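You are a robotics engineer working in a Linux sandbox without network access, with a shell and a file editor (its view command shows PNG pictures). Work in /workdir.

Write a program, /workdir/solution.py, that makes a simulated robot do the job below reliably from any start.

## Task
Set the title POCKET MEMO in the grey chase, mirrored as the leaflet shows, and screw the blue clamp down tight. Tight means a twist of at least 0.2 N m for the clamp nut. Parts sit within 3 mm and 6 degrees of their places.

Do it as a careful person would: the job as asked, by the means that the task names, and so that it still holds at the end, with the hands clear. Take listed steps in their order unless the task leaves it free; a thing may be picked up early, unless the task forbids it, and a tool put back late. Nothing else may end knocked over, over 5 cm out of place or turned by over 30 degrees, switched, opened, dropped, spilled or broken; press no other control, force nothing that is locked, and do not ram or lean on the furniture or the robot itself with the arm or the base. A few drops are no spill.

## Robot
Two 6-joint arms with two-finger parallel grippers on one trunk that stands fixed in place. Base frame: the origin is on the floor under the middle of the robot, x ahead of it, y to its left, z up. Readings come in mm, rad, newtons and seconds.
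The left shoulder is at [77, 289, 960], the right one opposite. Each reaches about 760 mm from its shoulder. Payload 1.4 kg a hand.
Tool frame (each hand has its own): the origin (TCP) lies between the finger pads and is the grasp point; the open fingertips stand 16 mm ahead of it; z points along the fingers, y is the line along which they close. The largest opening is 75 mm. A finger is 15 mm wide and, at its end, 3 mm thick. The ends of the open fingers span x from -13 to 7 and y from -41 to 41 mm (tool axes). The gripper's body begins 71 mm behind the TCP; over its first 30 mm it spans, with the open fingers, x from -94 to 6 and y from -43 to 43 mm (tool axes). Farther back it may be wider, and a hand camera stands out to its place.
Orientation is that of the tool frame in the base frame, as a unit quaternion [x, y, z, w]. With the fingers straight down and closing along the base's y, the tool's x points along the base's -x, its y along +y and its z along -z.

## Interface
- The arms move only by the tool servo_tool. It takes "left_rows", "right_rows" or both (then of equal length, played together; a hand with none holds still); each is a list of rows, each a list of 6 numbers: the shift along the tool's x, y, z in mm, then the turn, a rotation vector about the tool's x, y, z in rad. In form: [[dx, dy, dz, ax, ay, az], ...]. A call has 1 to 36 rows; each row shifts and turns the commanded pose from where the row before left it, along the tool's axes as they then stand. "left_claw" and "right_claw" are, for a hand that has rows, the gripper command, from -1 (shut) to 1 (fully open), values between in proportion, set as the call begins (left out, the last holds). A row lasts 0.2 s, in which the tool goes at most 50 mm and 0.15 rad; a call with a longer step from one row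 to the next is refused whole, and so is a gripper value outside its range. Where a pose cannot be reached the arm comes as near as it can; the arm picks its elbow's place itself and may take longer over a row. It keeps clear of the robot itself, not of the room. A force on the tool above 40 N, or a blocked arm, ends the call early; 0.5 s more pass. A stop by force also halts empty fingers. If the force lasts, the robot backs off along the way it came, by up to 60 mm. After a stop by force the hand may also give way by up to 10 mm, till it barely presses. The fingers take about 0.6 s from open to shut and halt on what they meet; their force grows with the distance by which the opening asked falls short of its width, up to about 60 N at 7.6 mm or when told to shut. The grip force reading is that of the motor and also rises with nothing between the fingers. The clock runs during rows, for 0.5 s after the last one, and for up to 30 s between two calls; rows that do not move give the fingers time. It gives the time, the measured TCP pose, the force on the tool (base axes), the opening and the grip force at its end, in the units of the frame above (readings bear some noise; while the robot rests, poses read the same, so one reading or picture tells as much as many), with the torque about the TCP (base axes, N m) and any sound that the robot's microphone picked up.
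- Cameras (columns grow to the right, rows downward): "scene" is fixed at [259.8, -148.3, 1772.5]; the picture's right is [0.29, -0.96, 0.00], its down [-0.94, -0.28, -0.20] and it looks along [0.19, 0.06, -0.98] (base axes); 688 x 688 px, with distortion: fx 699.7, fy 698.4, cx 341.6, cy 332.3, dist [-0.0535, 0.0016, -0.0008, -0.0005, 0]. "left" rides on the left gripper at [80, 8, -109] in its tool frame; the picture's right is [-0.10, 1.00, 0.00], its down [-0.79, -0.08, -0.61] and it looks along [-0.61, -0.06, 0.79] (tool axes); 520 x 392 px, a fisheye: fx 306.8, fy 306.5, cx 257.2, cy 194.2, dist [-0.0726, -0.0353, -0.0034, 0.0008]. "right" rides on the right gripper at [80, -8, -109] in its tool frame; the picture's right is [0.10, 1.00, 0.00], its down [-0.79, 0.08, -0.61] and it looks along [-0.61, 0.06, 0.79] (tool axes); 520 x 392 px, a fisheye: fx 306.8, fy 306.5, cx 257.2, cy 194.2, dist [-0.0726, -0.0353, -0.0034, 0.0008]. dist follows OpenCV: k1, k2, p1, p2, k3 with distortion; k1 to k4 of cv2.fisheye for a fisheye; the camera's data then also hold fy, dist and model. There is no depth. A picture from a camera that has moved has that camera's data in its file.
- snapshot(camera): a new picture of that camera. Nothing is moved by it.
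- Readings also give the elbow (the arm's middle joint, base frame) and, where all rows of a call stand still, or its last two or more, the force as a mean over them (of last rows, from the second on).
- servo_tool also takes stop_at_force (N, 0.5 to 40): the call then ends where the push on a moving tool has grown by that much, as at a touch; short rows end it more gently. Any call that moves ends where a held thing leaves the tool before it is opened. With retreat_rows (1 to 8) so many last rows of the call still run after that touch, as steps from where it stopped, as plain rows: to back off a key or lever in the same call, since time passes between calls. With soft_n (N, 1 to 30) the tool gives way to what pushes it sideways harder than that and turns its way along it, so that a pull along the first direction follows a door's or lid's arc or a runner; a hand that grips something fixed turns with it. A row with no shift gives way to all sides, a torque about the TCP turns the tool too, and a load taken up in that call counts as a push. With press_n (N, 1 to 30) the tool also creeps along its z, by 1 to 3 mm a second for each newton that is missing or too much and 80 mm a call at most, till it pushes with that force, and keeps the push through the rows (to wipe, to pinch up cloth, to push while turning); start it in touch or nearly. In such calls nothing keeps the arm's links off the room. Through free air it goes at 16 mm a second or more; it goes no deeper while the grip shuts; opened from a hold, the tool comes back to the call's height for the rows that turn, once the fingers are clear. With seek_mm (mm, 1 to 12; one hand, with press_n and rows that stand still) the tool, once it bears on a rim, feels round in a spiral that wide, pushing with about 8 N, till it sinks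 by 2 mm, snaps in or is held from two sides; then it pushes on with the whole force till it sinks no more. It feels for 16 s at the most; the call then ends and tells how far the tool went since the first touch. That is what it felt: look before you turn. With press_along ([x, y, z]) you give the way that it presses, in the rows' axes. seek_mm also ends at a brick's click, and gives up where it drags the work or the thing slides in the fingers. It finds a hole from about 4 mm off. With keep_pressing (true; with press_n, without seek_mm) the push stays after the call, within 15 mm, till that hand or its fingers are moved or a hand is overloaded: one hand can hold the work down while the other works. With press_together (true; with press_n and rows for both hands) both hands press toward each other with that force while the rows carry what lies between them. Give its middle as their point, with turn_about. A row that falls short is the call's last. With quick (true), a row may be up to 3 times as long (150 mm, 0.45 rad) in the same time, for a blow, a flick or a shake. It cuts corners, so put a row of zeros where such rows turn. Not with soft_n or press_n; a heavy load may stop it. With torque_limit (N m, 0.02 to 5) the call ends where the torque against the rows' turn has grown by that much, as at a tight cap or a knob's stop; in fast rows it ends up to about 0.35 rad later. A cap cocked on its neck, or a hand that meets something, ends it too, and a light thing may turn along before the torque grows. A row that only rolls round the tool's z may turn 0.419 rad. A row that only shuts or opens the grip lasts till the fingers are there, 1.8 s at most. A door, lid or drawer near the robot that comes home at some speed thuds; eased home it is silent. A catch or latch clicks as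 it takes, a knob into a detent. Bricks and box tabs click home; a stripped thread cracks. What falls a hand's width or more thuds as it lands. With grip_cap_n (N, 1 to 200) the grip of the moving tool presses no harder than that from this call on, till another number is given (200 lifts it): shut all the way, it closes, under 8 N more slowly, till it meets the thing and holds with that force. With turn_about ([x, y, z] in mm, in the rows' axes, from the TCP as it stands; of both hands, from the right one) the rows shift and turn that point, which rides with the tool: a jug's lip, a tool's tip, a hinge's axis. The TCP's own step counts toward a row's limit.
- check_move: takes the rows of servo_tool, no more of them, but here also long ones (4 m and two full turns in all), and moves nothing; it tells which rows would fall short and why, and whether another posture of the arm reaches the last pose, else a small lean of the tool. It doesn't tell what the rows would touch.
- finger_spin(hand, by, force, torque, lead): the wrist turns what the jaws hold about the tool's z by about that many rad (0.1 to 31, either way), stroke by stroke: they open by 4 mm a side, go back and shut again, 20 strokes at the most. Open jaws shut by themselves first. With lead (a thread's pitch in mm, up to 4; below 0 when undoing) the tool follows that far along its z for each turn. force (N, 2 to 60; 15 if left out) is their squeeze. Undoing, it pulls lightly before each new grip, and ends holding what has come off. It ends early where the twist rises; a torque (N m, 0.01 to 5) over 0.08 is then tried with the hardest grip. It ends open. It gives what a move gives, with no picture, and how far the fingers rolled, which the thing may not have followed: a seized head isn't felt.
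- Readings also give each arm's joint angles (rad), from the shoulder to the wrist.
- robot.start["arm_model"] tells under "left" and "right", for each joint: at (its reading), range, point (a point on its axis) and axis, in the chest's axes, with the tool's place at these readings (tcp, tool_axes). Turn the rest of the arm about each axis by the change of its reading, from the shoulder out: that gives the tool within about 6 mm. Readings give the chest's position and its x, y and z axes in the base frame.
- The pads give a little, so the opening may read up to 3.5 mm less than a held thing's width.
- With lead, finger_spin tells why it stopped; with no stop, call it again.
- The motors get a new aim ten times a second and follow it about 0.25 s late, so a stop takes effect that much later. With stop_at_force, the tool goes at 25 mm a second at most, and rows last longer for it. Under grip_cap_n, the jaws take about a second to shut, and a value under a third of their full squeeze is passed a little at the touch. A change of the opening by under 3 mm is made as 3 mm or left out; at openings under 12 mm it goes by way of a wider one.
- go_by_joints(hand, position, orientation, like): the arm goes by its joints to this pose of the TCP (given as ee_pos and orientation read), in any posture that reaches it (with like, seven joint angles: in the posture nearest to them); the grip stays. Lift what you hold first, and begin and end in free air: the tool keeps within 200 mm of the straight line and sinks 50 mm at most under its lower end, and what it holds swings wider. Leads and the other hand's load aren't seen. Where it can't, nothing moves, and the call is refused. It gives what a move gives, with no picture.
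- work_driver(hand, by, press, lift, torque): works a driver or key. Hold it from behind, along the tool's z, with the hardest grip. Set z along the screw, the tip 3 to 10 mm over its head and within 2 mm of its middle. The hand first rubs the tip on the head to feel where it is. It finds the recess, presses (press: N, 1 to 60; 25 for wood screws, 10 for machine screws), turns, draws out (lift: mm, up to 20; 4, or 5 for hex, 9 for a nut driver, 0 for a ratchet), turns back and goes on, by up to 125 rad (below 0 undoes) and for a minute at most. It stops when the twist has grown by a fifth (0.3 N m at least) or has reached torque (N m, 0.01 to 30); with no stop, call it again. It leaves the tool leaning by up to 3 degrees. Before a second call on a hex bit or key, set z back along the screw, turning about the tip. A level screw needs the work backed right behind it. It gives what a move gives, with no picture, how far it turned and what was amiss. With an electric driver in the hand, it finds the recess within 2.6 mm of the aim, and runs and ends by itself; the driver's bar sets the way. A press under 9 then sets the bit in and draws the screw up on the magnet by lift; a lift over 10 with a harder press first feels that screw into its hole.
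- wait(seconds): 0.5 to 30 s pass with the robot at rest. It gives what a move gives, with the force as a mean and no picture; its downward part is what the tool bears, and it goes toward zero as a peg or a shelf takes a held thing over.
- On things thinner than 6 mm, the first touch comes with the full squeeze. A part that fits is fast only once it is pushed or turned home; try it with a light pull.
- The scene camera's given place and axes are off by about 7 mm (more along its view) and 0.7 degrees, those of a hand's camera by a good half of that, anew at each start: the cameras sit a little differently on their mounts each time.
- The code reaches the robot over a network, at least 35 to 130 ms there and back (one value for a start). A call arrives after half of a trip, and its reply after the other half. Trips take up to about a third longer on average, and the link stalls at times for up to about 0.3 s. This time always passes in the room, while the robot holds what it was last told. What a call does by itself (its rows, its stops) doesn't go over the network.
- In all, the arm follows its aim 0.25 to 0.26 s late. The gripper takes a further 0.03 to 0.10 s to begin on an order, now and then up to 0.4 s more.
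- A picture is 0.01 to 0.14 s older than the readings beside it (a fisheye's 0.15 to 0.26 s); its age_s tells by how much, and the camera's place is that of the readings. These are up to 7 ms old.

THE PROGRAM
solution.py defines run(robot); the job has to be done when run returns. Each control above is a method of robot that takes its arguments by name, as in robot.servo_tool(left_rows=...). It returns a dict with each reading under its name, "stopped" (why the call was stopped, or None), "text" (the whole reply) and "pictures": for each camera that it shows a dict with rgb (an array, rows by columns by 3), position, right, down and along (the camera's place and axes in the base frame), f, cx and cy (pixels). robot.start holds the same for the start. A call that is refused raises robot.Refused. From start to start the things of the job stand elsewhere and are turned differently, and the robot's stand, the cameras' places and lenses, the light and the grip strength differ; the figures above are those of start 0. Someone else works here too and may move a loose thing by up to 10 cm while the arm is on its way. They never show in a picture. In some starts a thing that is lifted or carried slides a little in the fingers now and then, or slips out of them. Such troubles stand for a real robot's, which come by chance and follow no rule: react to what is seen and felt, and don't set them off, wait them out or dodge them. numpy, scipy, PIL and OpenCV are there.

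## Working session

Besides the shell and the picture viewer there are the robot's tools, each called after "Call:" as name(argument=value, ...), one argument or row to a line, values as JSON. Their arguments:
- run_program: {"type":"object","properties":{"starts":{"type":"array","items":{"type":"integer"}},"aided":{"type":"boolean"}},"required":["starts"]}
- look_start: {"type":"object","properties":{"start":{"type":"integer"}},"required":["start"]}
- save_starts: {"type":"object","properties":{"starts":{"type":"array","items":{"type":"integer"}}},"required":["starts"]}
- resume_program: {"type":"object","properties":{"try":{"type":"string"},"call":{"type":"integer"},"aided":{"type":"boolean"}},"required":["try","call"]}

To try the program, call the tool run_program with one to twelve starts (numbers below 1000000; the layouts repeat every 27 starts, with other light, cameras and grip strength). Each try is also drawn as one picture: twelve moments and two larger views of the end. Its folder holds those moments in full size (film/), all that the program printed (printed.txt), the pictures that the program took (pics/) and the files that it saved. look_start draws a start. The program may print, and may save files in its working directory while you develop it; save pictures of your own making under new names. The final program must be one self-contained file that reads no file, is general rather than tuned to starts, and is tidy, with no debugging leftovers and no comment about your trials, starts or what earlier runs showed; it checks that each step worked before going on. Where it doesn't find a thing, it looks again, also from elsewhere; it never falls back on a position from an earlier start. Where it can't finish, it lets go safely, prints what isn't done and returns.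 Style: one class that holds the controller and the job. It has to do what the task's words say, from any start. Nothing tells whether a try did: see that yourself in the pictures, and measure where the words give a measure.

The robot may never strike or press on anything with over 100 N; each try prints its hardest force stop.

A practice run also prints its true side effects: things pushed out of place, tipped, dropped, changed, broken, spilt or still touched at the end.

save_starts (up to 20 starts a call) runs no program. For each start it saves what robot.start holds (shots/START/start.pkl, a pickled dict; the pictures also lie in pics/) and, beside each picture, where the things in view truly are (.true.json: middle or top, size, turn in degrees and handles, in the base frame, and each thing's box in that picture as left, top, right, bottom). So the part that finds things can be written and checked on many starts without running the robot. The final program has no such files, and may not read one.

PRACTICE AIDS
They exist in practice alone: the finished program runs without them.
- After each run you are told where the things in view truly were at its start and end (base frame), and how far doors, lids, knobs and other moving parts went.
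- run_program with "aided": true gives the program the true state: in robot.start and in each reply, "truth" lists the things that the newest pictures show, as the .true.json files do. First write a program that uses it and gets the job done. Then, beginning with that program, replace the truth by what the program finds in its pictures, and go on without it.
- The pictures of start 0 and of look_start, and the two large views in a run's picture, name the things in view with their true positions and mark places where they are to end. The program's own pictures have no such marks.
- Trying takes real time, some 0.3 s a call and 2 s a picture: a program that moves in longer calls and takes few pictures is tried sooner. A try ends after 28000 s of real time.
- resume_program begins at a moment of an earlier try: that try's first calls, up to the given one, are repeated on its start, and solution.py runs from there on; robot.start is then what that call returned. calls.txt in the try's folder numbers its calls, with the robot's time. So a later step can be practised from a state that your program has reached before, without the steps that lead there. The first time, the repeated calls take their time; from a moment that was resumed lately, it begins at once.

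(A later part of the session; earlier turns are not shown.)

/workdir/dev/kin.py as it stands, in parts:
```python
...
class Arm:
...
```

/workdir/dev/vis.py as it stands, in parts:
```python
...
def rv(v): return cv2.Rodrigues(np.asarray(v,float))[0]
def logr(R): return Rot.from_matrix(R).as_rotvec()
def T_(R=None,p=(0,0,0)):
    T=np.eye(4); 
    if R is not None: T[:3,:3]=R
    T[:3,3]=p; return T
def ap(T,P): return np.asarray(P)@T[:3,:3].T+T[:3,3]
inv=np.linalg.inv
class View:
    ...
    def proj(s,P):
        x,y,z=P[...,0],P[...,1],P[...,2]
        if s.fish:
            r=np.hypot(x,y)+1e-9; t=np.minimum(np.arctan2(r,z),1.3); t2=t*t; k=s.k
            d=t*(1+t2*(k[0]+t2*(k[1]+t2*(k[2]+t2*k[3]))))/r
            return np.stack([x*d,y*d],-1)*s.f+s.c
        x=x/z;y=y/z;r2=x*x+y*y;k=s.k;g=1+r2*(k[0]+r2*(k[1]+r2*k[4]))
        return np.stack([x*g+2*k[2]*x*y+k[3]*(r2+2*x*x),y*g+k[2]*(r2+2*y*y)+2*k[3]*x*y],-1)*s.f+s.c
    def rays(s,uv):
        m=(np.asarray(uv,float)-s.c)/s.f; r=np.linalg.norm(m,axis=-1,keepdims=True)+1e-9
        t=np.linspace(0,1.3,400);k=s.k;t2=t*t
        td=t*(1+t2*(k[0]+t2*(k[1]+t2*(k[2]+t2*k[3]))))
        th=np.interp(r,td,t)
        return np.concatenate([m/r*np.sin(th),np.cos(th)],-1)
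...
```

```bash
cd /workdir
cat >> dev/cal.py <<'EOF'
    if len(sys.argv)>1:
      for x,d in zip(its,D):
        l=x['l']['last'];Tr=T_(Rot.from_quat(l[h+'_orientation']).as_matrix(),l[h+'_ee_pos'])
        print('     %.2f %d'%(x['m']['score'],x['m']['ok'].sum()),np.degrees(x['q']).round().astype(int),d,'px %.1f'%np.linalg.norm(x['L']@d),'moved %.1f'%np.linalg.norm(Tr[:3,3]-x['Tr'][:3,3]))
EOF
python3 dev/cal.py 1 | sed -n '1,46p'
```

```text
004_start11 left 20 cam [ 1.57 -0.54 -5.34 -0.41  0.13 -0.04] dq [ 0.68  0.63 -0.15 -0.58  1.01  1.13] flex [ 0.  0. -0.  0.  0.  0.] 
    rms [1.48 1.28 0.82 1.2  0.47 0.31] px 1.68
004_start11 left 20 cam [ 1.68 -0.15 -5.61 -0.36  0.1  -0.05] dq [ 0.6  -1.93  0.32 -1.08  0.86  0.82] flex [ 0.    1.8   0.5  -4.35  1.21 -0.02] 
    rms [1.5  1.2  0.75 1.18 0.46 0.31] px 1.61
     0.85 503 [34 67 31 81 90 48] [ 1.36 -0.02  0.81  1.91  0.17 -0.07] px 1.0 moved 1.0
     0.88 516 [35 75 16 87 90 34] [-0.46  3.3   0.99  2.16  0.17  0.36] px 3.6 moved 1.4
     0.88 473 [36 76 17 88 89 31] [-3.69 -1.85 -0.59  1.03  0.19  0.16] px 3.6 moved 1.3
     0.88 471 [36 75 18 88 89 33] [-0.09  0.58 -0.39  1.82 -0.08 -0.18] px 0.6 moved 1.1
     0.84 524 [36 72 17 87 92 34] [-0.25  0.86  0.47  1.4  -0.29 -0.04] px 0.8 moved 1.4
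     0.85 331 [ 40  51  49  73 107  85] [-1.88  0.89 -0.68  2.22  1.32  0.65] px 0.7 moved 0.9
     0.89 578 [ 45  44  69  65 106  89] [-1.1   0.64  0.54  0.52 -0.45 -0.14] px 1.1 moved 1.2
     0.87 464 [ 52  52  50  66 102 -22] [-1.64  0.51  1.74  1.4   0.85  0.49] px 1.1 moved 0.5
     0.87 391 [ 56  56  48  74 105 -77] [ 0.31 -1.1   0.18 -3.06 -0.05  0.05] px 0.5 moved 0.3
     0.93 570 [ 52  52  57  73 117  98] [ 2.53 -1.41 -0.63  0.35 -0.41 -0.49] px 2.1 moved 1.4
     0.89 572 [ 46  49  60  70 106 106] [ 0.75 -0.21 -0.6   1.09 -0.34 -0.5 ] px 1.1 moved 1.0
     0.87 569 [ 56  58  38  86 122 105] [ 1.21  1.22  0.5   0.65 -0.61 -0.08] px 1.2 moved 0.9
     0.89 384 [ 44  59  47  73  91 -68] [ 2.28 -0.8   0.96 -0.66  0.63 -0.53] px 1.7 moved 0.2
     0.93 515 [44 58 46 72 99 59] [ 0.82 -0.19 -0.17  0.61 -0.34 -0.34] px 0.7 moved 1.3
     0.84 368 [ 44  66  44  72  90 -70] [-0.47 -0.17 -0.6  -0.15  0.42 -0.17] px 0.5 moved 0.4
     0.89 527 [36 53 58 61 95 29] [ 1.28 -1.69 -0.04  0.94  0.2  -0.19] px 2.3 moved 1.0
     0.83 391 [ 45  61  46  71  90 -74] [-0.42  0.6   0.8   0.36  0.3  -0.01] px 0.6 moved 0.6
     0.87 561 [ 47  59  45  75 108  77] [-1.36  1.03 -1.16  0.85 -0.1   0.18] px 0.7 moved 1.1
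     0.86 451 [29 56 57 65 91 67] [-1.98  1.43  0.59  2.01  0.02  0.19] px 2.0 moved 1.2
     0.88 482 [ 37  48  64  68 100  90] [ 0.05  1.1  -0.85  1.74 -0.07  0.19] px 0.5 moved 1.2
004_start11 right 16 cam [-4.26  2.98 -4.44 -0.46  0.12  0.33] dq [ 0.31  0.95  0.04 -0.85  0.7   0.91] flex [-0.  0.  0. -0.  0.  0.] 
    rms [1.14 1.46 1.68 1.84 0.99 0.39] px 1.25
004_start11 right 16 cam [-3.92  2.33 -3.36 -0.47  0.02  0.23] dq [ 0.4  -0.27  0.13 -1.34  0.86  1.02] flex [-0.    0.68  0.99 -0.96  1.34  0.  ] 
    rms [1.14 1.41 1.76 1.81 0.98 0.39] px 1.22
     0.76 501 [ 31  44  69  59  77 -53] [-1.06 -1.05 -1.42 -0.31 -0.15  0.11] px 1.1 moved 1.5
     0.86 514 [35 38 80 46 97 23] [-1.12 -0.46 -0.1   1.04 -0.33  0.09] px 1.0 moved 1.5
     0.78 382 [25 59 47 74 91 80] [-0.88 -0.8   2.77 -2.58  1.36  0.08] px 0.6 moved 1.2
     0.71 482 [ 31  47  69  65  68 -86] [ 1.23  0.23 -0.93  0.04 -0.21 -0.27] px 1.1 moved 1.4
     0.85 506 [ 43  47  66  62 109  72] [ 0.14  1.09 -0.86  0.89  0.23  0.25] px 0.3 moved 1.5
     0.79 505 [26 54 54 70 90 58] [ 1.56  2.79 -0.3   2.5   0.43  0.05] px 2.5 moved 1.3
     0.69 470 [31 53 55 60 91  1] [ 1.81  1.51 -0.03  0.8  -0.59 -0.32] px 1.9 moved 1.6
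     0.68 396 [ 41  75  19  87  89 -25] [-0.23 -0.49  0.48  0.97 -0.25  0.33] px 0.9 moved 1.4
     0.67 347 [ 18  36  99  40  80 104] [-1.89 -2.53  3.86 -3.31  0.13  0.26] px 2.0 moved 1.1
     0.81 309 [ 18  35  99  43  80 117] [-0.82 -0.38  0.22  0.19  1.59  0.19] px 0.8 moved 1.2
     0.89 502 [ 33  26 103  40  94  66] [ 0.87  1.33 -1.01  0.76 -0.1  -0.16] px 0.5 moved 1.7
     0.78 539 [32 38 83 52 81  2] [-0.91 -0.17  0.12  1.51 -0.49 -0.09] px 1.0 moved 1.6
     0.89 536 [ 32  26 106  28  74 -25] [ 1.45  1.35 -0.17  1.22 -0.7  -0.42] px 1.2 moved 1.4
     0.74 331 [16 37 99 40 80 98] [-0.65  1.25 -1.59  3.71  0.96  0.61] px 0.9 moved 1.4
     0.80 395 [ 19  28 111  39  79 106] [ 0.89  1.69 -2.01  2.35  0.25  0.  ] px 0.6 moved 1.3
     0.80 315 [  9  35 105  37  69  93] [ 1.14  2.82 -4.09  3.52 -2.92 -1.19] px 1.0 moved 1.4
004_start38 left 16 cam [-0.41  0.88 -3.69 -0.45 -0.07 -0.11] dq [ 0.57  0.12  1.37 -1.93  0.9   1.57] flex [ 0.  0. -0. -0.  0. -0.] 
    rms [1.62 2.28 0.91 0.75 0.9  0.36] px 2.95
```

```bash
cd /workdir; cat > dev/kin2.py <<'EOF'
import numpy as np, cv2, pickle
from scipy.spatial.transform import Rotation as Rot
from vis import rv,logr,T_,ap,inv
D=np.radians
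FL=np.diag([-1.,1,-1])
def Rx(a): c,s=np.cos(a),np.sin(a); return np.array([[1,0,0],[0,c,-s],[0,s,c]])
def Ry(a): c,s=np.cos(a),np.sin(a); return np.array([[c,0,s],[0,1,0],[-s,0,c]])
def Rz(a): c,s=np.cos(a),np.sin(a); return np.array([[c,-s,0],[s,c,0],[0,0,1]])
def tool(p,yaw,pitch=0,roll=0): return T_(Rz(yaw)@Ry(-pitch)@Rx(roll)@FL,p)
LO=np.array([-2.5,-1.53,.27,-1.53,-1.53,-2.055]);HI=np.array([2.5,2.05,3.05,1.53,1.53,2.055])
class Kin:
    def __init__(s,h): s.sg=1 if h=='left' else -1; s.B=np.array([60,300.*s.sg,960])
    def fk(s,q):
        a,q2,q4,q5,b,c=q;f=q2+q4-.2401;t=q2+q4+q5
        r=20+264*np.sin(q2)+252.24*np.sin(f)+74*np.sin(t);z=264*np.cos(q2)+252.24*np.cos(f)+74*np.cos(t)
        R=Rz(a)@Ry(t-np.pi)@Rx(b)@Rz(c)@FL
        return T_(R,s.B+[r*np.cos(a),r*np.sin(a),z]+R@[44,0,166.25])
    def ik(s,T):
        R=T[:3,:3];P=T[:3,3]-R@[44,0,166.25]-s.B;a=np.arctan2(P[1],P[0]);M=Rz(-a)@R@FL
        b=-np.arcsin(np.clip(M[1,2],-1,1));t=np.pi+np.arctan2(M[0,2],M[2,2]);c=np.arctan2(M[1,0],M[1,1])
        r=np.hypot(P[0],P[1])-20-74*np.sin(t);z=P[2]-74*np.cos(t)
        k=(r*r+z*z-264**2-252.24**2)/(2*264*252.24)
        e=np.arccos(np.clip(k,-1,1));q2=np.arctan2(r,z)-np.arctan2(252.24*np.sin(e),264+252.24*np.cos(e))
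        q4=e+.2401 if k<1 else .2401-(k-1)
        return np.array([a,q2,q4,t-q2-q4,b,c])
    def ok(s,q,m=0): return bool(np.all(q>LO+m)&np.all(q<HI-m))
    def read(s,j): return np.array([-s.sg*j[0],j[1],j[3],j[4],s.sg*(j[5]-np.pi/2),s.sg*j[6]])
FR=np.array([6,22,16,10,8,10])*1e-3
class C:
    def __init__(s,robot):
        s.r=robot; s.last=robot.start; s.LOG=[]; s.MOV=[]
        s.k={h:Kin(h) for h in('left','right')}; s.qc={h:s.q(h) for h in s.k}
    def T(s,h): return T_(Rot.from_quat(s.last[h+'_orientation']).as_matrix(),s.last[h+'_ee_pos'])
    def q(s,h): return s.k[h].ik(s.T(h))
    def az(s,h,p): d=np.array(p[:2])-s.k[h].B[:2]; return np.arctan2(d[1],d[0])
    def call(s,name,**k):
        r=getattr(s.r,name)(**k)
        if r.get('stopped'): print(name,'STOPPED',r['stopped'])
        if 'left_ee_pos' in r: s.last=r
        return r
    def note(s,h,tag):
        s.MOV.append(dict(h=h,tag=tag,qc=s.qc[h].copy(),q=s.q(h),T=s.T(h),F=s.last[h+'_wrist_force'],M=s.last[h+'_torque'],t=s.last['clock'],w=s.last[h+'_grip_width'],g=s.last[h+'_grasp_force']))
    def goj(s,h,T,tag='goj'):
        r=s.call('go_by_joints',hand=h,position=T[:3,3].tolist(),orientation=Rot.from_matrix(T[:3,:3]).as_quat().tolist())
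        s.qc[h]=s.k[h].ik(T); s.note(h,tag); return r
    def play(s,h,qs,tag='',claw=None,**k):
        rows=[];T=s.k[h].fk(s.qc[h])
        for q in qs:
            assert s.k[h].ok(q),q
            Tn=s.k[h].fk(q);E=inv(T)@Tn;rows.append(np.r_[E[:3,3],logr(E[:3,:3])].tolist());T=Tn
        if claw is not None: k[h+'_claw']=claw/37.5-1
        r=s.call('servo_tool',**{h+'_rows':rows},**k); s.qc[h]=np.array(qs[-1]); s.note(h,tag); return r
    def jmove(s,h,q,rest=1,step=35,**k):
        q0=s.qc[h];K=s.k[h]
        for n in range(1,36):
            qs=[q0+(q-q0)*i/n for i in range(n+1)];Ts=[K.fk(x) for x in qs];E=[inv(a)@b for a,b in zip(Ts,Ts[1:])]
            if max(np.linalg.norm(e[:3,3]) for e in E)<step and max(np.linalg.norm(logr(e[:3,:3])) for e in E)<.14: break
        return s.play(h,(qs[1:]+[q]*rest)[:36],**k)
    def line(s,h,T,step=10,rest=2,**k):
        K=s.k[h];T0=s.T(h);w=logr(T0[:3,:3].T@T[:3,:3]);d=T[:3,3]-T0[:3,3]
        n=int(max(1,np.ceil(np.linalg.norm(d)/step),np.ceil(np.linalg.norm(w)/.1)))
        Q=np.array([K.ik(T_(T0[:3,:3]@rv(w*i/n),T0[:3,3]+d*i/n)) for i in range(n+1)])
        off=s.qc[h]-Q[0];qs=[]
        for i in range(n):
            dq=Q[i+1]-Q[i];off=np.where(abs(dq)>3e-4,np.sign(dq)*FR,off)
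            if i==0: qs.append(Q[0]+off)
            qs.append(Q[i+1]+off)
        return s.play(h,qs+[qs[-1]]*rest,**k)
    def settle(s,h,T,n=6,tol=.4,tag='settle'):
        K=s.k[h];qt=K.ik(T);tq=tol/np.array([400,400,400,240,170,60])
        for i in range(n):
            q=s.q(h);e=qt-q;off=s.qc[h]-q;go=abs(e)>tq
            if np.linalg.norm(s.T(h)[:3,3]-T[:3,3])<tol and abs(e).max()<.01: break
            sg=np.sign(e);new=np.where(go,qt+sg*np.maximum(sg*off,.6*FR),s.qc[h])
            s.play(h,[new]*3,tag=tag)
        s.MOV[-1]['target']=T
        return i
    def wait(s,h,t=.5,tag='wait'):
        s.call('wait',seconds=t); s.note(h,tag)
    def snap(s,cam,tag=''):
        r=s.call('snapshot',camera=cam)
        d=dict(truth=r.get('truth'),pic=dict(r['pictures'][cam]),cam=cam,tag=tag,last={k:v for k,v in s.last.items() if k!='pictures'},qc={h:q.copy() for h,q in s.qc.items()})
        s.LOG.append(d); return r
    def save(s): pickle.dump((s.LOG,s.MOV),open('log.pkl','wb'))
EOF
cd dev; python3 -c "
from kin2 import *
from kin import Arm,J
np.set_printoptions(precision=3,suppress=True,linewidth=200)
rng=np.random.default_rng(0)
for s in (0,5):
  d=pickle.load(open(f'../shots/{s}/start.pkl','rb'))
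  for h in ('left','right'):
    A=Arm(d['arm_model'][h]);K=Kin(h);E=[]
    for i in range(20):
        j=np.array(d[h+'_joint angles'])+rng.uniform(-.5,.5,7);p,R=A.fk(j[J]);T=K.fk(K.read(j));E.append(np.r_[R.T@(T[:3,3]-p),abs(T[:3,:3]-R).max(),abs(K.ik(T)-K.read(j)).max()])
    print(h,np.mean(E,0),np.std(E,0))
"
cd ..; cat > solution.py <<'EOF'
import sys; sys.path.insert(0,'/workdir/dev')
from kin2 import *
def run(robot):
    c=C(robot); h='right'; K=c.k[h]
    tr={t['name']:t for t in robot.start['truth']}; ch=tr['type chase']
    W=T_(Rz(D(ch['yaw'])),[*ch['centre'][:2],740])
    c.goj('left',tool([300,330,940],0))
    P=ap(W,[0,0,75]); yaw=D(ch['yaw'])+np.pi
    T=tool(P,yaw); print(K.ik(T))
    c.goj(h,tool(P+[-40,-30,40],yaw)); c.line(h,T); c.wait(h,1)
    q0=K.ik(T)
    for j,amp in enumerate((.03,.045,.045,.06,.06,.08)):
        for f in (1,.67,.33,0,-.33,-.67,-1,-.67,-.33,0,.33):
            q=q0.copy(); q[j]+=f*amp*(-1 if j==1 else 1)
            c.play(h,[q]*5,tag=f'j{j}'); c.snap(h,f'j{j}')
    rng=np.random.default_rng(1)
    for i in range(8):
        T1=tool(P+rng.uniform(-12,12,3),yaw); c.line(h,T1,tag='line'); c.MOV[-1]['target']=T1; c.settle(h,T1)
    c.save()
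EOF
```

```text
left [-0.021 -0.033 -0.029  0.     0.   ] [0.021 0.02  0.007 0.    0.   ]
right [-0.    -0.068 -0.026  0.     0.   ] [0.014 0.017 0.012 0.    0.   ]
left [ 0.007  0.    -0.107  0.     0.   ] [0.007 0.012 0.011 0.    0.   ]
right [ 0.002  0.069 -0.052  0.     0.   ] [0.008 0.013 0.013 0.    0.   ]
```

Call:
run_program(
  starts=[38],
  aided=true,
)

```text
start 38: the program ran to its end; ended at 183 s after 192 calls; force stops 0; side effects: none; picture: runs/005_start38/film.png
truly, at the start (base frame, mm): type chase middle [457.0, -21.0, 755.0], turned -96.0 degrees; letter p block middle [602.0, -148.0, 752.0], turned 110.0 degrees; letter o block middle [340.0, -211.0, 752.0], turned 52.0 degrees; letter c block middle [504.0, -158.0, 760.0], turned -113.0 degrees; letter k block middle [540.0, 44.0, 752.0], turned -46.0 degrees; letter e block middle [376.0, 164.0, 752.0], turned -38.0 degrees; letter t block middle [579.0, -79.0, 752.0], turned -128.0 degrees; type spacer middle [560.0, -11.0, 750.0], turned 55.0 degrees; letter m block middle [441.0, 150.0, 760.0], turned -16.0 degrees; letter e block middle [488.0, 114.0, 760.0], turned -96.0 degrees; letter m block middle [526.0, -53.0, 752.0], turned 0.0 degrees; letter o block middle [601.0, -4.0, 752.0], turned -57.0 degrees; type spacer middle [425.0, 108.0, 758.0], turned 74.0 degrees; line clamp middle [334.0, -49.0, 750.0], turned -97.0 degrees; clamp nut middle [379.0, -126.0, 746.0], turned 21.0 degrees; letter f block middle [447.0, -268.0, 760.0], turned -90.0 degrees
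truly, at the end (base frame, mm): type chase middle [457.0, -21.0, 755.0], turned -96.0 degrees; letter p block middle [602.0, -148.0, 752.0], turned 110.0 degrees; letter o block middle [340.0, -211.0, 752.0], turned 52.0 degrees; letter c block middle [504.0, -158.0, 760.0], turned -113.0 degrees; letter k block middle [540.0, 44.0, 752.0], turned -46.0 degrees; letter e block middle [376.0, 164.0, 752.0], turned -38.0 degrees; letter t block middle [579.0, -79.0, 752.0], turned -128.0 degrees; type spacer middle [560.0, -11.0, 750.0], turned 55.0 degrees; letter m block middle [441.0, 150.0, 760.0], turned -16.0 degrees; letter e block middle [488.0, 114.0, 760.0], turned -96.0 degrees; letter m block middle [526.0, -53.0, 752.0], turned 0.0 degrees; letter o block middle [601.0, -4.0, 752.0], turned -57.0 degrees; type spacer middle [425.0, 108.0, 758.0], turned 74.0 degrees; line clamp middle [334.0, -49.0, 750.0], turned -97.0 degrees; clamp nut middle [379.0, -126.0, 746.0], turned 21.0 degrees; type board middle [495.0, -220.0, 746.0], turned -90.0 degrees
[ 0.67698336  1.17022171  0.67119056  1.30018038 -0.          0.78909322]
```

```bash
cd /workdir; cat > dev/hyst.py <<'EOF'
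import sys,pickle; sys.path.insert(0,'/workdir/dev')
from vis import *
from kin2 import *
from scipy.optimize import least_squares
np.set_printoptions(precision=1,suppress=True,linewidth=200)
L,M=pickle.load(open('/workdir/runs/005_start38/log.pkl','rb'))
K=Kin('right');vs=[View(l['pic']) for l in L]
def Tl(l): l=l['last'];return T_(Rot.from_quat(l['right_orientation']).as_matrix(),l['right_ee_pos'])
Xs=[inv(Tl(l))@v.T for l,v in zip(L,vs)]
X=T_(Rot.from_matrix([x[:3,:3] for x in Xs]).mean().as_matrix(),np.median([x[:3,3] for x in Xs],0));print(X[:3,3].round(2).tolist(),X[:3,:3].T.round(4).tolist())
for j in range(6):
    S=range(j*11,j*11+11);ref=j*11+3;v0=vs[ref];g0=cv2.cvtColor(v0.rgb,cv2.COLOR_RGB2GRAY)
    m=np.zeros(g0.shape,np.uint8);m[15:135,60:460]=1;m[135:230,215:305]=1;m[135:200,40:110]=1;m[135:200,410:480]=1
    p0=cv2.goodFeaturesToTrack(cv2.GaussianBlur(g0,(0,0),1),120,.02,5,mask=m)[:,0]
    d=v0.rays(p0)@v0.T[:3,:3].T;P=v0.T[:3,3]+d*((760-v0.T[2,3])/d[:,2:])
    q0=K.ik(v0.T@inv(X));out=[]
    for i in S:
        v=vs[i];q=K.ik(v.T@inv(X));guess=v.proj(ap(inv(v.T),P)).astype(np.float32)
        p1,st,_=cv2.calcOpticalFlowPyrLK(g0,cv2.cvtColor(v.rgb,cv2.COLOR_RGB2GRAY),p0,guess.copy(),winSize=(13,13),maxLevel=1,flags=cv2.OPTFLOW_USE_INITIAL_FLOW)
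        def f(z): return (v.proj(ap(inv(K.fk(q+np.eye(6)[j]*z[0])@X),P))-p1).ravel()
        r=least_squares(f,[0.],loss='cauchy',f_scale=.3,x_scale=.001)
        out.append(((L[i]['qc']['right'][j]-q0[j])*1e3,(q[j]-q0[j])*1e3,r.x[0]*1e3,np.median(abs(r.fun))))
    out=np.array(out);print('joint',j);print(' cmd ',out[:,0]);print(' read',out[:,1]);print(' true-read',out[:,2],'res',out[:,3].max().round(2))
T=None
for m in M:
    if m['tag'] in('line','settle'):
        if m['tag']=='line': T=m['target'];print()
        print((m['T'][:3,3]-T[:3,3]).round(1),end='')
EOF
python3 dev/hyst.py
```

```text
[79.98, -8.08, -109.78] [[0.0978, 0.9952, 0.0014], [-0.7857, 0.0781, -0.6136], [-0.6108, 0.0589, 0.7896]]
joint 0
 cmd  [ 26.4  16.5   6.3  -3.6 -13.5 -23.7 -33.6 -23.7 -13.5  -3.6   6.3]
 read [ 22.2  17.2  14.2   0.   -5.3 -20.7 -28.8 -25.5 -19.5  -9.6   4.6]
 true-read [-5.  -1.1  0.  -0.   0.1 -0.1 -0.9 -4.4 -7.1 -6.4 -5.3] res 0.91
joint 1
 cmd  [-27.3 -12.5   2.8  17.7  32.5  47.8  62.7  47.8  32.5  17.7   2.8]
 read [ 3.   1.8  3.9  0.   6.2 16.5 32.7 34.1 30.1 32.9 31.7]
 true-read [ 2.6  1.3  0.6 -0.  -0.6 -0.6  0.3  0.3  1.5  0.8  2.4] res 0.54
joint 2
 cmd  [ 36.2  21.4   6.1  -8.8 -23.6 -38.9 -53.8 -38.9 -23.6  -8.8   6.1]
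 read [ 34.   30.2  27.6   0.   -8.3 -18.1 -41.7 -35.1 -28.3 -20.3   8.8]
 true-read [ 0.  -0.6  1.1 -0.   0.5 -0.1  0.2  0.1  0.1  0.2  0.5] res 0.81
joint 3
 cmd  [ 65.5  45.7  25.3   5.5 -14.3 -34.7 -54.5 -34.7 -14.3   5.5  25.3]
 read [ 49.6  48.8  33.4   0.  -14.5 -17.1 -45.9 -47.5 -24.3 -13.1   3.6]
 true-read [-4.2 -1.   0.3 -0.   0.7  1.2  1.8  1.4 -0.4 -0.9 -2.5] res 0.66
joint 4
 cmd  [ 48.   28.2   7.8 -12.  -31.8 -52.2 -72.  -52.2 -31.8 -12.    7.8]
 read [ 40.6  37.7  16.9   0.  -24.7 -40.5 -65.1 -62.5 -43.5 -18.6   0.5]
 true-read [-3.5  0.6 -2.7 -0.  -2.4  0.1 -2.1 -6.5 -7.1 -3.9 -3.8] res 0.49
joint 5
 cmd  [ 68.1  41.7  14.5 -11.9 -38.3 -65.5 -91.9 -65.5 -38.3 -11.9  14.5]
 read [ 56.1  50.5  27.6   0.  -27.4 -55.1 -77.7 -75.8 -51.7 -27.2   3.1]
 true-read [-1.4 -1.2 -0.3 -0.  -0.5  1.5  4.   0.7 -0.4 -2.5 -1.1] res 0.56

[-1.8  0.5  0. ][-0.3 -1.1 -0.2][0.9 2.2 0.4][ 0.8 -0.1  0. ][-0.1  1.3  0. ][-2.2 -2.5 -3.6][-0.9  1.   0. ]
[-4.1 -3.7 -5.2][-2.1  0.  -3.1][ 0.5 -0.8  1.5][0.1 1.4 2.2][1.  0.2 2.4][-1.1 -1.4 -2.3][ 0.9 -0.1  0. ]
[ 1.   0.5 -1.5][ 0.9  0.6 -1.3][0.4 0.3 1.3][-0.5 -0.3  1. ][-0.7 -0.1  0.5][ 0.1 -1.3  0.5][1.  1.5 2.1]
[-1.9 -0.1 -3.8][ 0.7 -0.5  1.2][-0.5  0.6  0.4][ 0.7 -0.8  0.3][-1.4 -0.3 -2. ][-0.3 -0.7 -0.5][1.  0.5 2.1]
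[-1.8 -1.4 -1.3][1.2 0.5 1.6][-4.  -1.3 -6.8][ 0.1 -0.4 -1.3][-0.8 -0.9  0. ][-0.4 -0.4  0.4][0.3 0.1 1.5]
[-1.  -2.5 -4.1][-2.2 -0.8 -4.4][-1.2 -0.  -2. ][-0.4  0.9  1.1][-1.6 -2.  -2.7][-2.  -1.2 -2.4][-1.9 -0.4 -2.5]
[-3.7 -1.6 -4.1][-1.6 -2.3 -3. ][0.8 1.9 2.4][-0.8 -1.6 -3. ][-1.5 -0.3 -3. ][-0.5  0.3  1.9][-0.5  0.8  2.2]
[-0.4 -0.1  0.7][-1.2 -0.2 -2.5][-0.6 -1.6 -3.3][-0.8 -0.6 -2.6][-0.3 -0.2  1. ][-2.6 -1.8 -4.8][-1.6 -1.1 -3.1]
```

```bash
cd /workdir; cat > solution.py <<'EOF'
import sys; sys.path.insert(0,'/workdir/dev')
from kin2 import *
def run(robot):
    c=C(robot); h='right'; K=c.k[h]
    tr={t['name']:t for t in robot.start['truth']}; ch=tr['type chase']
    W=T_(Rz(D(ch['yaw'])),[*ch['centre'][:2],740])
    c.goj('left',tool([300,330,940],0))
    P=np.array([400,-120,815.]);T=tool(P,c.az(h,P))
    c.goj(h,tool(P+[0,0,40],c.az(h,P))); c.line(h,T); c.wait(h,1)
    q0=K.ik(T); rng=np.random.default_rng(1)
    for f in np.r_[np.arange(0,2.6,.125),np.arange(2.5,-1.5,-.125)]:
        c.play(h,[q0+f*FR*[1,-1,1,1,1,1]]*2,tag='A')
    for name,n in (('B3',3),('B10',10)):
      for i in range(10):
        qt=q0+rng.uniform(-1,1,6)*FR; s=np.array([1,-1,1,1,1,1])*(1 if i%2 else -1)
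        c.play(h,[qt-s*FR*2]*2,tag='pre')
        c.play(h,[qt+s*FR*f for f in np.linspace(-1,1,n)]+[qt+s*FR],tag=name)
    for name,a0,a1,n,rep in (('C1',2,.3,16,1),('C2',1.6,.4,12,2),('C3',3,.5,30,1)):
      for i in range(8):
        qt=q0+rng.uniform(-1,1,6)*FR
        qs=[qt+(-1)**k*a*FR*[1,-1,1,1,1,1] for k,a in enumerate(np.linspace(a0,a1,n)) for _ in range(rep)]
        c.play(h,qs+[qt]*2,tag=name)
    # chase
    yaw=D(ch['yaw'])+np.pi
    c.line(h,tool(ap(W,[8,0,85]),yaw),claw=32,step=20); c.settle(h,tool(ap(W,[8,0,85]),yaw),n=2)
    c.line(h,tool(ap(W,[8,0,55]),yaw)); c.settle(h,tool(ap(W,[8,0,55]),yaw),n=2); c.snap(h)
    c.line(h,tool(ap(W,[8,0,33]),yaw)); c.wait(h,1,'G');c.snap(h)
    c.play(h,[c.qc[h]]*6,claw=0,tag='G');c.snap(h)
    c.line(h,tool(ap(W,[8,0,110]),yaw),tag='G'); c.wait(h,1,'G');c.snap(h);c.snap('scene')
    Tn=tool([330,50,850],D(60))
    c.line(h,Tn,tag='G');c.wait(h,1,'G');c.snap(h)
    c.line(h,tool([330,50,772],D(60)),tag='G');c.wait(h,1,'G');c.snap(h)
    c.play(h,[c.qc[h]]*5,claw=30,tag='G')
    c.line(h,Tn,tag='G');c.snap(h);c.snap('scene')
    c.save()
EOF
```

```text
(no output)
```

Call:
run_program(
  starts=[38],
  aided=true,
)

```text
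start 38: the program ran to its end; ended at 287 s after 147 calls; force stops 0; side effects: none; picture: runs/006_start38/film.png
truly, at the start (base frame, mm): type chase middle [457.0, -21.0, 755.0], turned -96.0 degrees; letter p block middle [602.0, -148.0, 752.0], turned 110.0 degrees; letter o block middle [340.0, -211.0, 752.0], turned 52.0 degrees; letter c block middle [504.0, -158.0, 760.0], turned -113.0 degrees; letter k block middle [540.0, 44.0, 752.0], turned -46.0 degrees; letter e block middle [376.0, 164.0, 752.0], turned -38.0 degrees; letter t block middle [579.0, -79.0, 752.0], turned -128.0 degrees; type spacer middle [560.0, -11.0, 750.0], turned 55.0 degrees; letter m block middle [441.0, 150.0, 760.0], turned -16.0 degrees; letter e block middle [488.0, 114.0, 760.0], turned -96.0 degrees; letter m block middle [526.0, -53.0, 752.0], turned 0.0 degrees; letter o block middle [601.0, -4.0, 752.0], turned -57.0 degrees; type spacer middle [425.0, 108.0, 758.0], turned 74.0 degrees; line clamp middle [334.0, -49.0, 750.0], turned -97.0 degrees; clamp nut middle [379.0, -126.0, 746.0], turned 21.0 degrees; letter f block middle [447.0, -268.0, 760.0], turned -90.0 degrees
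truly, at the end (base frame, mm): type chase middle [328.0, 57.0, 758.0], turned -121.0 degrees; letter p block middle [602.0, -148.0, 752.0], turned 110.0 degrees; letter o block middle [340.0, -211.0, 752.0], turned 52.0 degrees; letter c block middle [504.0, -158.0, 760.0], turned -113.0 degrees; letter k block middle [540.0, 44.0, 752.0], turned -46.0 degrees; letter e block middle [376.0, 164.0, 752.0], turned -38.0 degrees; letter t block middle [579.0, -79.0, 752.0], turned -128.0 degrees; type spacer middle [560.0, -11.0, 750.0], turned 55.0 degrees; letter m block middle [441.0, 150.0, 760.0], turned -16.0 degrees; letter e block middle [488.0, 114.0, 760.0], turned -96.0 degrees; letter m block middle [526.0, -53.0, 752.0], turned 0.0 degrees; letter o block middle [601.0, -4.0, 752.0], turned -57.0 degrees; type spacer middle [425.0, 108.0, 758.0], turned 74.0 degrees; line clamp middle [313.0, -42.0, 750.0], turned -89.0 degrees; clamp nut middle [379.0, -126.0, 746.0], turned 21.0 degrees; letter r block middle [484.0, 185.0, 760.0], turned -91.0 degrees
```

```bash
cd /workdir; cat > dev/a.py <<'EOF'
import sys,pickle; sys.path.insert(0,'/workdir/dev')
from kin2 import *
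np.set_printoptions(precision=1,suppress=True,linewidth=220)
L,M=pickle.load(open('/workdir/runs/006_start38/log.pkl','rb'))
A=[m for m in M if m['tag']=='A'];Q=np.array([m['q'] for m in A]);Qc=np.array([m['qc'] for m in A])
for j in range(5): print(j,'q-qc',' '.join('%d'%round(x) for x in (Q-Qc)[:,j]*1e3));print('  dq',' '.join('%.0f'%x for x in np.diff(Q[:,j])*1e3))
for t in ('B3','B10'):
    E=np.array([m['q']-m['qc'] for m in M if m['tag']==t])*1e3
    print(t,E[::2].mean(0),E[::2].std(0),E[1::2].mean(0),E[1::2].std(0))
for t in ('C1','C2','C3'):
    E=np.array([m['q']-m['qc'] for m in M if m['tag']==t])*1e3;print(t,E.mean(0),E.std(0))
for m in M:
    if m['tag']=='G':print(m['T'][:3,3],(m['q']-m['qc'])*1e3,m['F'],m['w'],m['g'])
ims=[l['pic']['rgb'][:,:,::-1] for l in L if l['cam']!='scene']
sc=[l['pic']['rgb'][:,:,::-1] for l in L if l['cam']=='scene']
cv2.imwrite('/workdir/v/a.png',np.vstack([np.hstack(ims[1:4]),np.hstack(ims[4:7]),np.hstack([cv2.resize(s,(780,780)) for s in sc])]))
EOF
python3 dev/a.py
```

```text
0 q-qc 1 0 0 -1 0 0 0 -1 0 -1 -2 -4 -4 -4 -5 -5 -6 -6 -7 -7 -6 -6 -5 -4 -4 -3 -1 -1 -1 -1 -1 -1 0 0 1 2 1 1 3 3 3 3 4 4 4 5 6 6 7 6 7 6 5
  dq 0 1 0 1 1 0 -0 2 -0 0 -1 1 0 0 0 0 0 0 0 2 -1 0 0 -0 0 1 0 -1 -1 -1 -1 0 -0 -0 0 -1 -1 1 -1 -1 0 -0 -0 -1 0 0 -1 0 -1 -0 -2 -2
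1 q-qc 3 4 7 10 14 15 18 20 21 23 26 25 28 23 25 25 25 27 26 23 24 24 21 18 16 12 10 7 4 2 0 -3 -5 -8 -11 -13 -16 -18 -20 -22 -23 -22 -23 -21 -19 -16 -18 -22 -23 -20 -19 -18 -18
  dq -2 0 -0 1 -1 0 0 -2 -1 1 -5 1 -7 -1 -3 -3 -1 -4 -6 -1 -0 0 -0 -0 -1 1 -0 0 0 0 0 1 0 -1 0 1 0 0 1 2 4 3 5 5 5 1 -2 2 5 4 4 3
2 q-qc 3 4 1 -1 -3 -3 -5 -10 -4 -5 -9 -9 -12 -8 -8 -13 -12 -13 -9 -9 -8 -8 -6 -4 -2 2 3 4 6 8 9 10 11 13 16 17 18 20 19 20 22 20 20 17 14 11 12 17 18 19 15 13 12
  dq 3 -2 0 0 2 -1 -2 8 0 -1 2 -1 7 2 -3 3 1 5 3 3 0 -1 0 0 2 -1 -0 -0 -1 -1 -1 -1 -1 2 -1 -1 -0 -3 -0 -1 -4 -1 -6 -5 -5 -1 3 -1 -1 -6 -4 -3
3 q-qc 0 -4 -3 -5 -3 -5 -6 -5 -9 -11 -5 -8 -7 -11 -13 -7 -9 -8 -11 -11 -12 -10 -9 -8 -6 -8 -6 -4 -3 -2 0 2 3 5 4 5 7 8 9 9 5 6 7 9 10 13 15 6 6 7 10 8 11
  dq -3 1 -0 3 -0 0 2 -3 0 6 -1 3 -3 -0 7 -0 2 -1 1 1 1 0 -0 0 -3 1 0 -0 0 1 0 0 1 -3 0 0 -0 -1 -1 -5 0 -1 1 -0 1 1 -10 -1 -1 2 -3 2
4 q-qc 4 2 1 0 0 -3 -2 -3 -5 -6 -6 -6 -6 -8 -9 -8 -9 -9 -10 -10 -10 -8 -7 -6 -5 -4 -5 -4 -3 -2 -1 0 1 2 2 3 4 5 5 6 8 9 10 11 12 5 4 7 7 8 9 10 11
  dq -0 -0 0 1 -2 2 -0 -1 -0 1 1 0 -1 0 2 0 0 0 1 0 2 -0 0 -0 -0 -2 0 -0 -0 -0 -0 0 -0 -0 0 -0 0 -1 -0 1 0 -0 -0 0 -8 -2 2 -2 1 -0 -1 0
B3 [  5.2 -20.2  17.5   9.3   9.8  15.1] [0.9 2.1 4.3 2.7 1.6 1.6] [ -5.6  27.1 -14.   -8.5  -9.9 -11.1] [1.3 2.1 4.  3.4 1.5 2.1]
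B10 [  7.  -21.3  18.7   9.3   8.9  12. ] [0.7 3.5 4.8 2.8 1.9 3.1] [ -5.5  26.  -11.  -10.9  -8.2 -12.3] [1.  1.3 2.5 1.9 0.5 2.5]
C1 [0.5 0.6 3.7 0.6 2.6 0.1] [1.7 9.  2.4 3.8 1.8 4. ]
C2 [1.6 2.2 2.4 1.5 1.4 1.1] [0.7 1.4 3.2 1.8 1.2 1.4]
C3 [ 1.  -4.1  5.7  1.6  1.1  2.8] [1.1 2.1 2.8 1.6 2.1 2.6]
[453.  -29.  772.9] [ -1.6 -26.8  -5.   11.8   7.1  -7.3] [0.4, -0.6, 0.5] 32.4 0.1
[455.7 -29.  772.3] [ -1.8 -29.1   1.8  -3.4  -2.2  -5.7] [3.1, 1.3, 3.6] 13.8 55.1
[448.5 -30.4 809.6] [  2.4  24.6  88.8 -78.9  24.5  14.4] [-3.8, -1.7, -12.9] 13.8 55.5
[448.6 -30.3 809.6] [  2.5  25.8  86.4 -77.8  24.5  14.4] [-3.3, -3.2, -13.3] 13.8 55.0
[323.8  47.2 802.8] [ -2.9 106.3  25.4 -80.3  20.7  14.5] [3.4, 2.6, -14.4] 13.8 55.2
[323.7  47.2 803. ] [ -2.4 106.9  23.8 -78.5  18.9  11.2] [3.0, 3.1, -13.8] 13.8 54.6
[325.4  47.7 777.7] [  7.5 -26.2 -27.5  47.8  17.4   8.6] [0.7, 3.2, 8.8] 13.8 55.5
[325.4  47.7 777.6] [  7.5 -26.1 -27.4  47.5  17.4   8.6] [0.2, 3.0, 7.8] 13.8 55.2
[324.7  48.  778.4] [  8.3 -27.  -28.8  50.9  20.    9.6] [-1.1, 0.1, 1.2] 29.7 0.1
[329.5  47.5 848.1] [  6.   16.3  34.9 -18.8   7.7  10.2] [-0.3, -0.3, -0.5] 29.7 0.1
```

View /workdir/v/a.png

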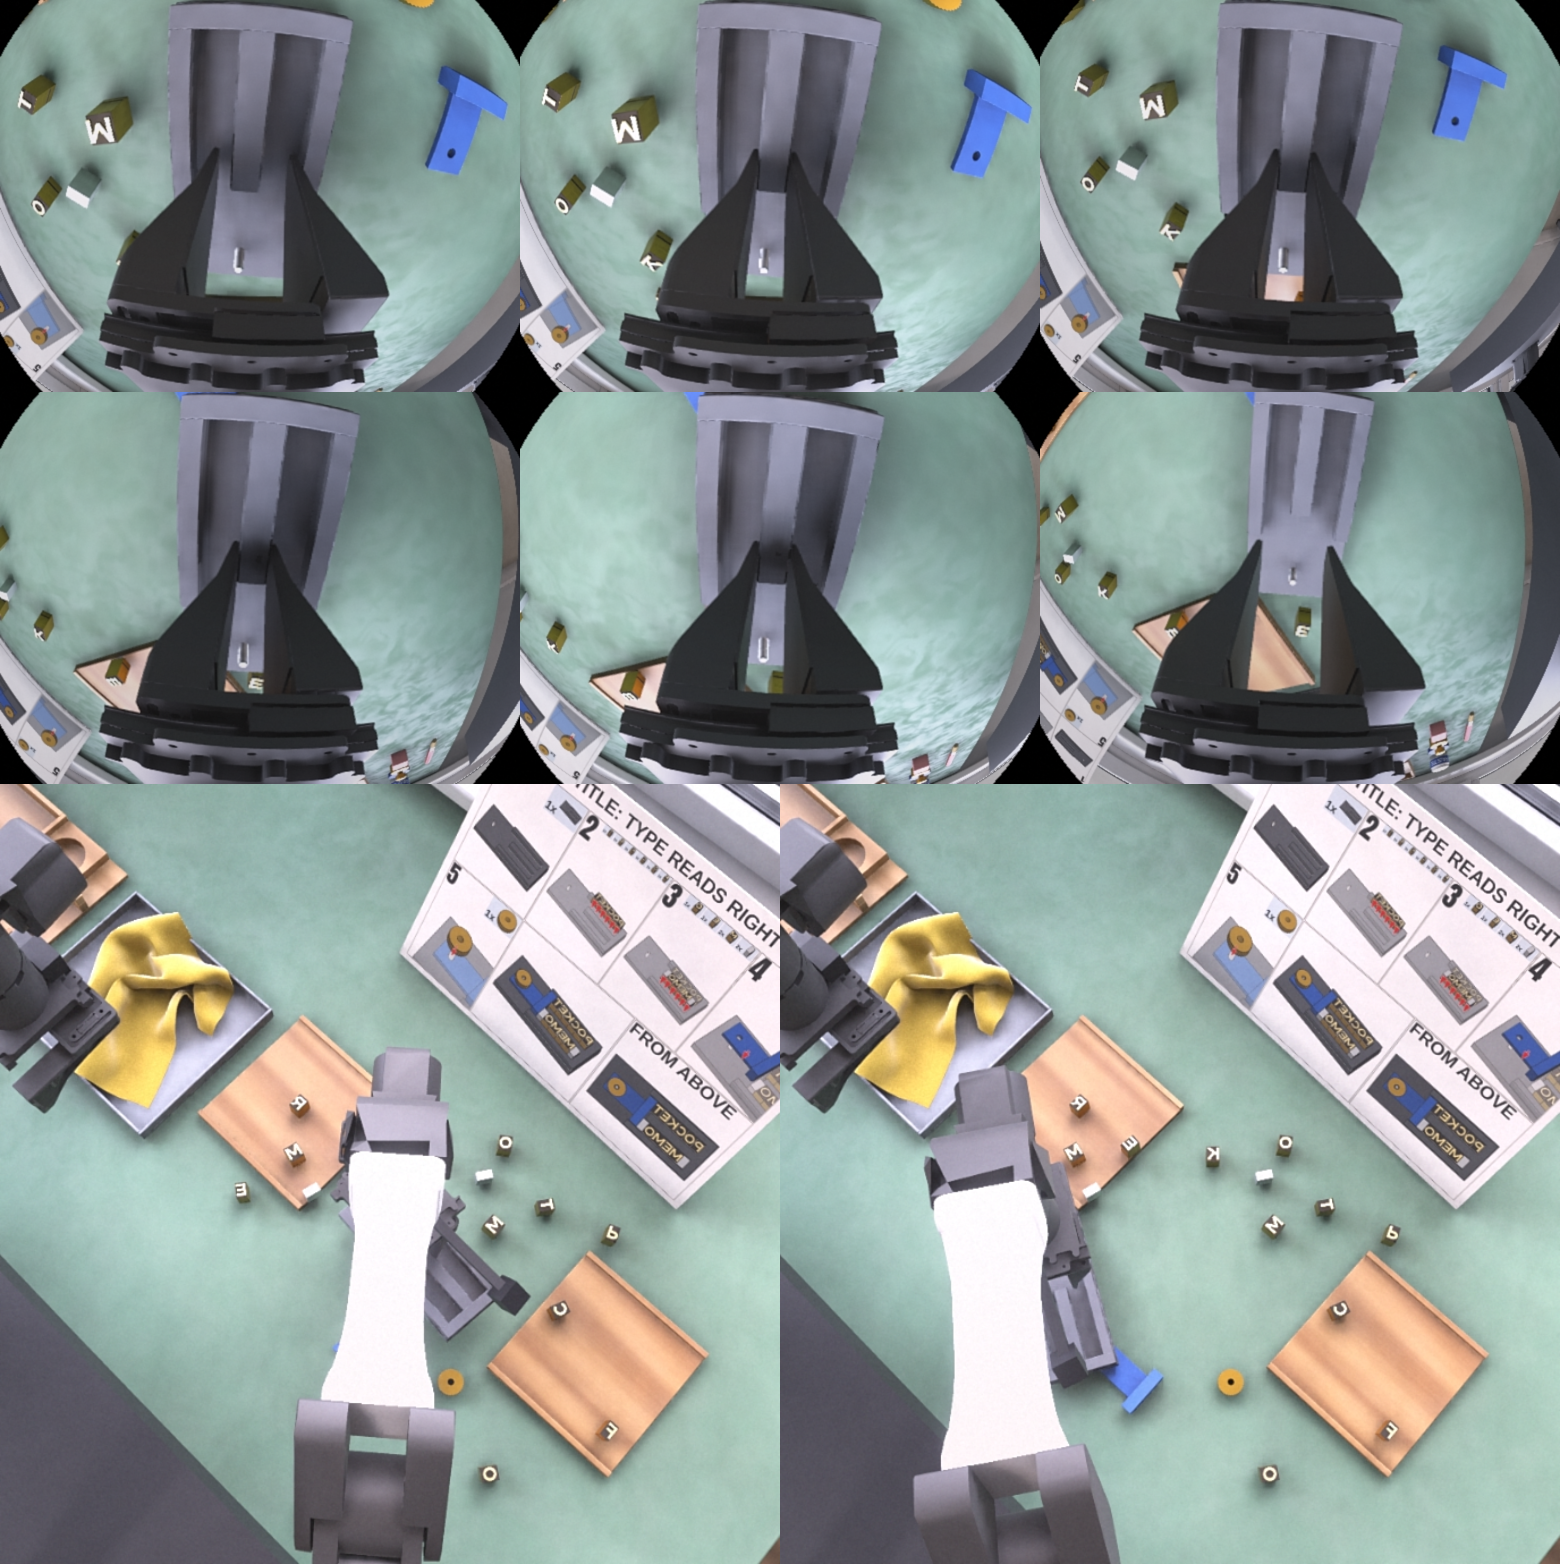

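```bash
cd /workdir
cat > solution.py <<'EOF'
import sys; sys.path.insert(0,'/workdir/dev')
from kin2 import *
def run(robot):
    c=C(robot); K=c.k
    c.jmove('right',K['right'].ik(tool([300,-300,900],0)))
    c.jmove('left',K['left'].ik(tool([330,330,880],0)))
    for w in (75,55,35,17,0):
        for h in K: c.play(h,[c.qc[h]]*6,claw=w)
        for h in K: c.snap(h,f'open{w}')
    c.play('right',[c.qc['right']],claw=75)
    # left horizontal
    a=D(-40);Tl=T_(tool([0,0,0],a,D(88))[:3,:3]@Rz(D(90)),[420,0,850])
    if Tl[0,0]<0: Tl=Tl@T_(Rz(np.pi))
    q=K['left'].ik(Tl);print(q,Tl.round(2))
    c.jmove('left',K['left'].ik(T_(Tl[:3,:3],[420,30,950])))
    c.line('left',Tl,step=20);c.wait('left',1)
    e=np.array([np.cos(D(40)),np.sin(D(40)),0]);n=np.array([-e[1],e[0],0])
    c.jmove('right',K['right'].ik(tool(np.array([420,0,925])-80*e-50*n,D(40))))
    for d,s,pit,z in ((25,-10,0,905),(0,-10,10,900),(-30,-20,20,895),(30,-50,0,890)):
        T=tool(np.array([420,0,z])+d*e+s*n,D(40),D(pit));q=K['right'].ik(T)
        if not K['right'].ok(q): print('no',d,q);continue
        c.line('right',T,step=20);c.wait('right',.7);c.snap('right','side')
    c.jmove('right',K['right'].ik(tool([300,-200,925],0)))
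    c.line('left',T_(Tl[:3,:3],[420,30,950]),step=20);c.jmove('left',K['left'].ik(tool([330,330,900],0)))
    tr=robot.start['truth'];h='right'
    for t in tr:
        if t['name'] in('line clamp','clamp nut') or t['centre'][:2]==[340,-211]:
            P=np.array(t['centre']);az=c.az(h,P)
            for dy,pit,off in ((-90,0,60),(-30,0,30),(30,20,25),(90,25,10),(0,-15,70)):
                T=tool([P[0],P[1],795],az+D(dy),D(pit));T[:2,3]+=off*np.array([np.cos(az+D(dy)),np.sin(az+D(dy))])
                q=K[h].ik(T)
                if not K[h].ok(q,.03): continue
                c.jmove(h,K[h].ik(T_(T[:3,:3],T[:3,3]+[0,0,15])));c.line(h,T);c.wait(h,.5);c.snap(h,t['name'])
    c.save()
EOF
```

```text
(no output)
```

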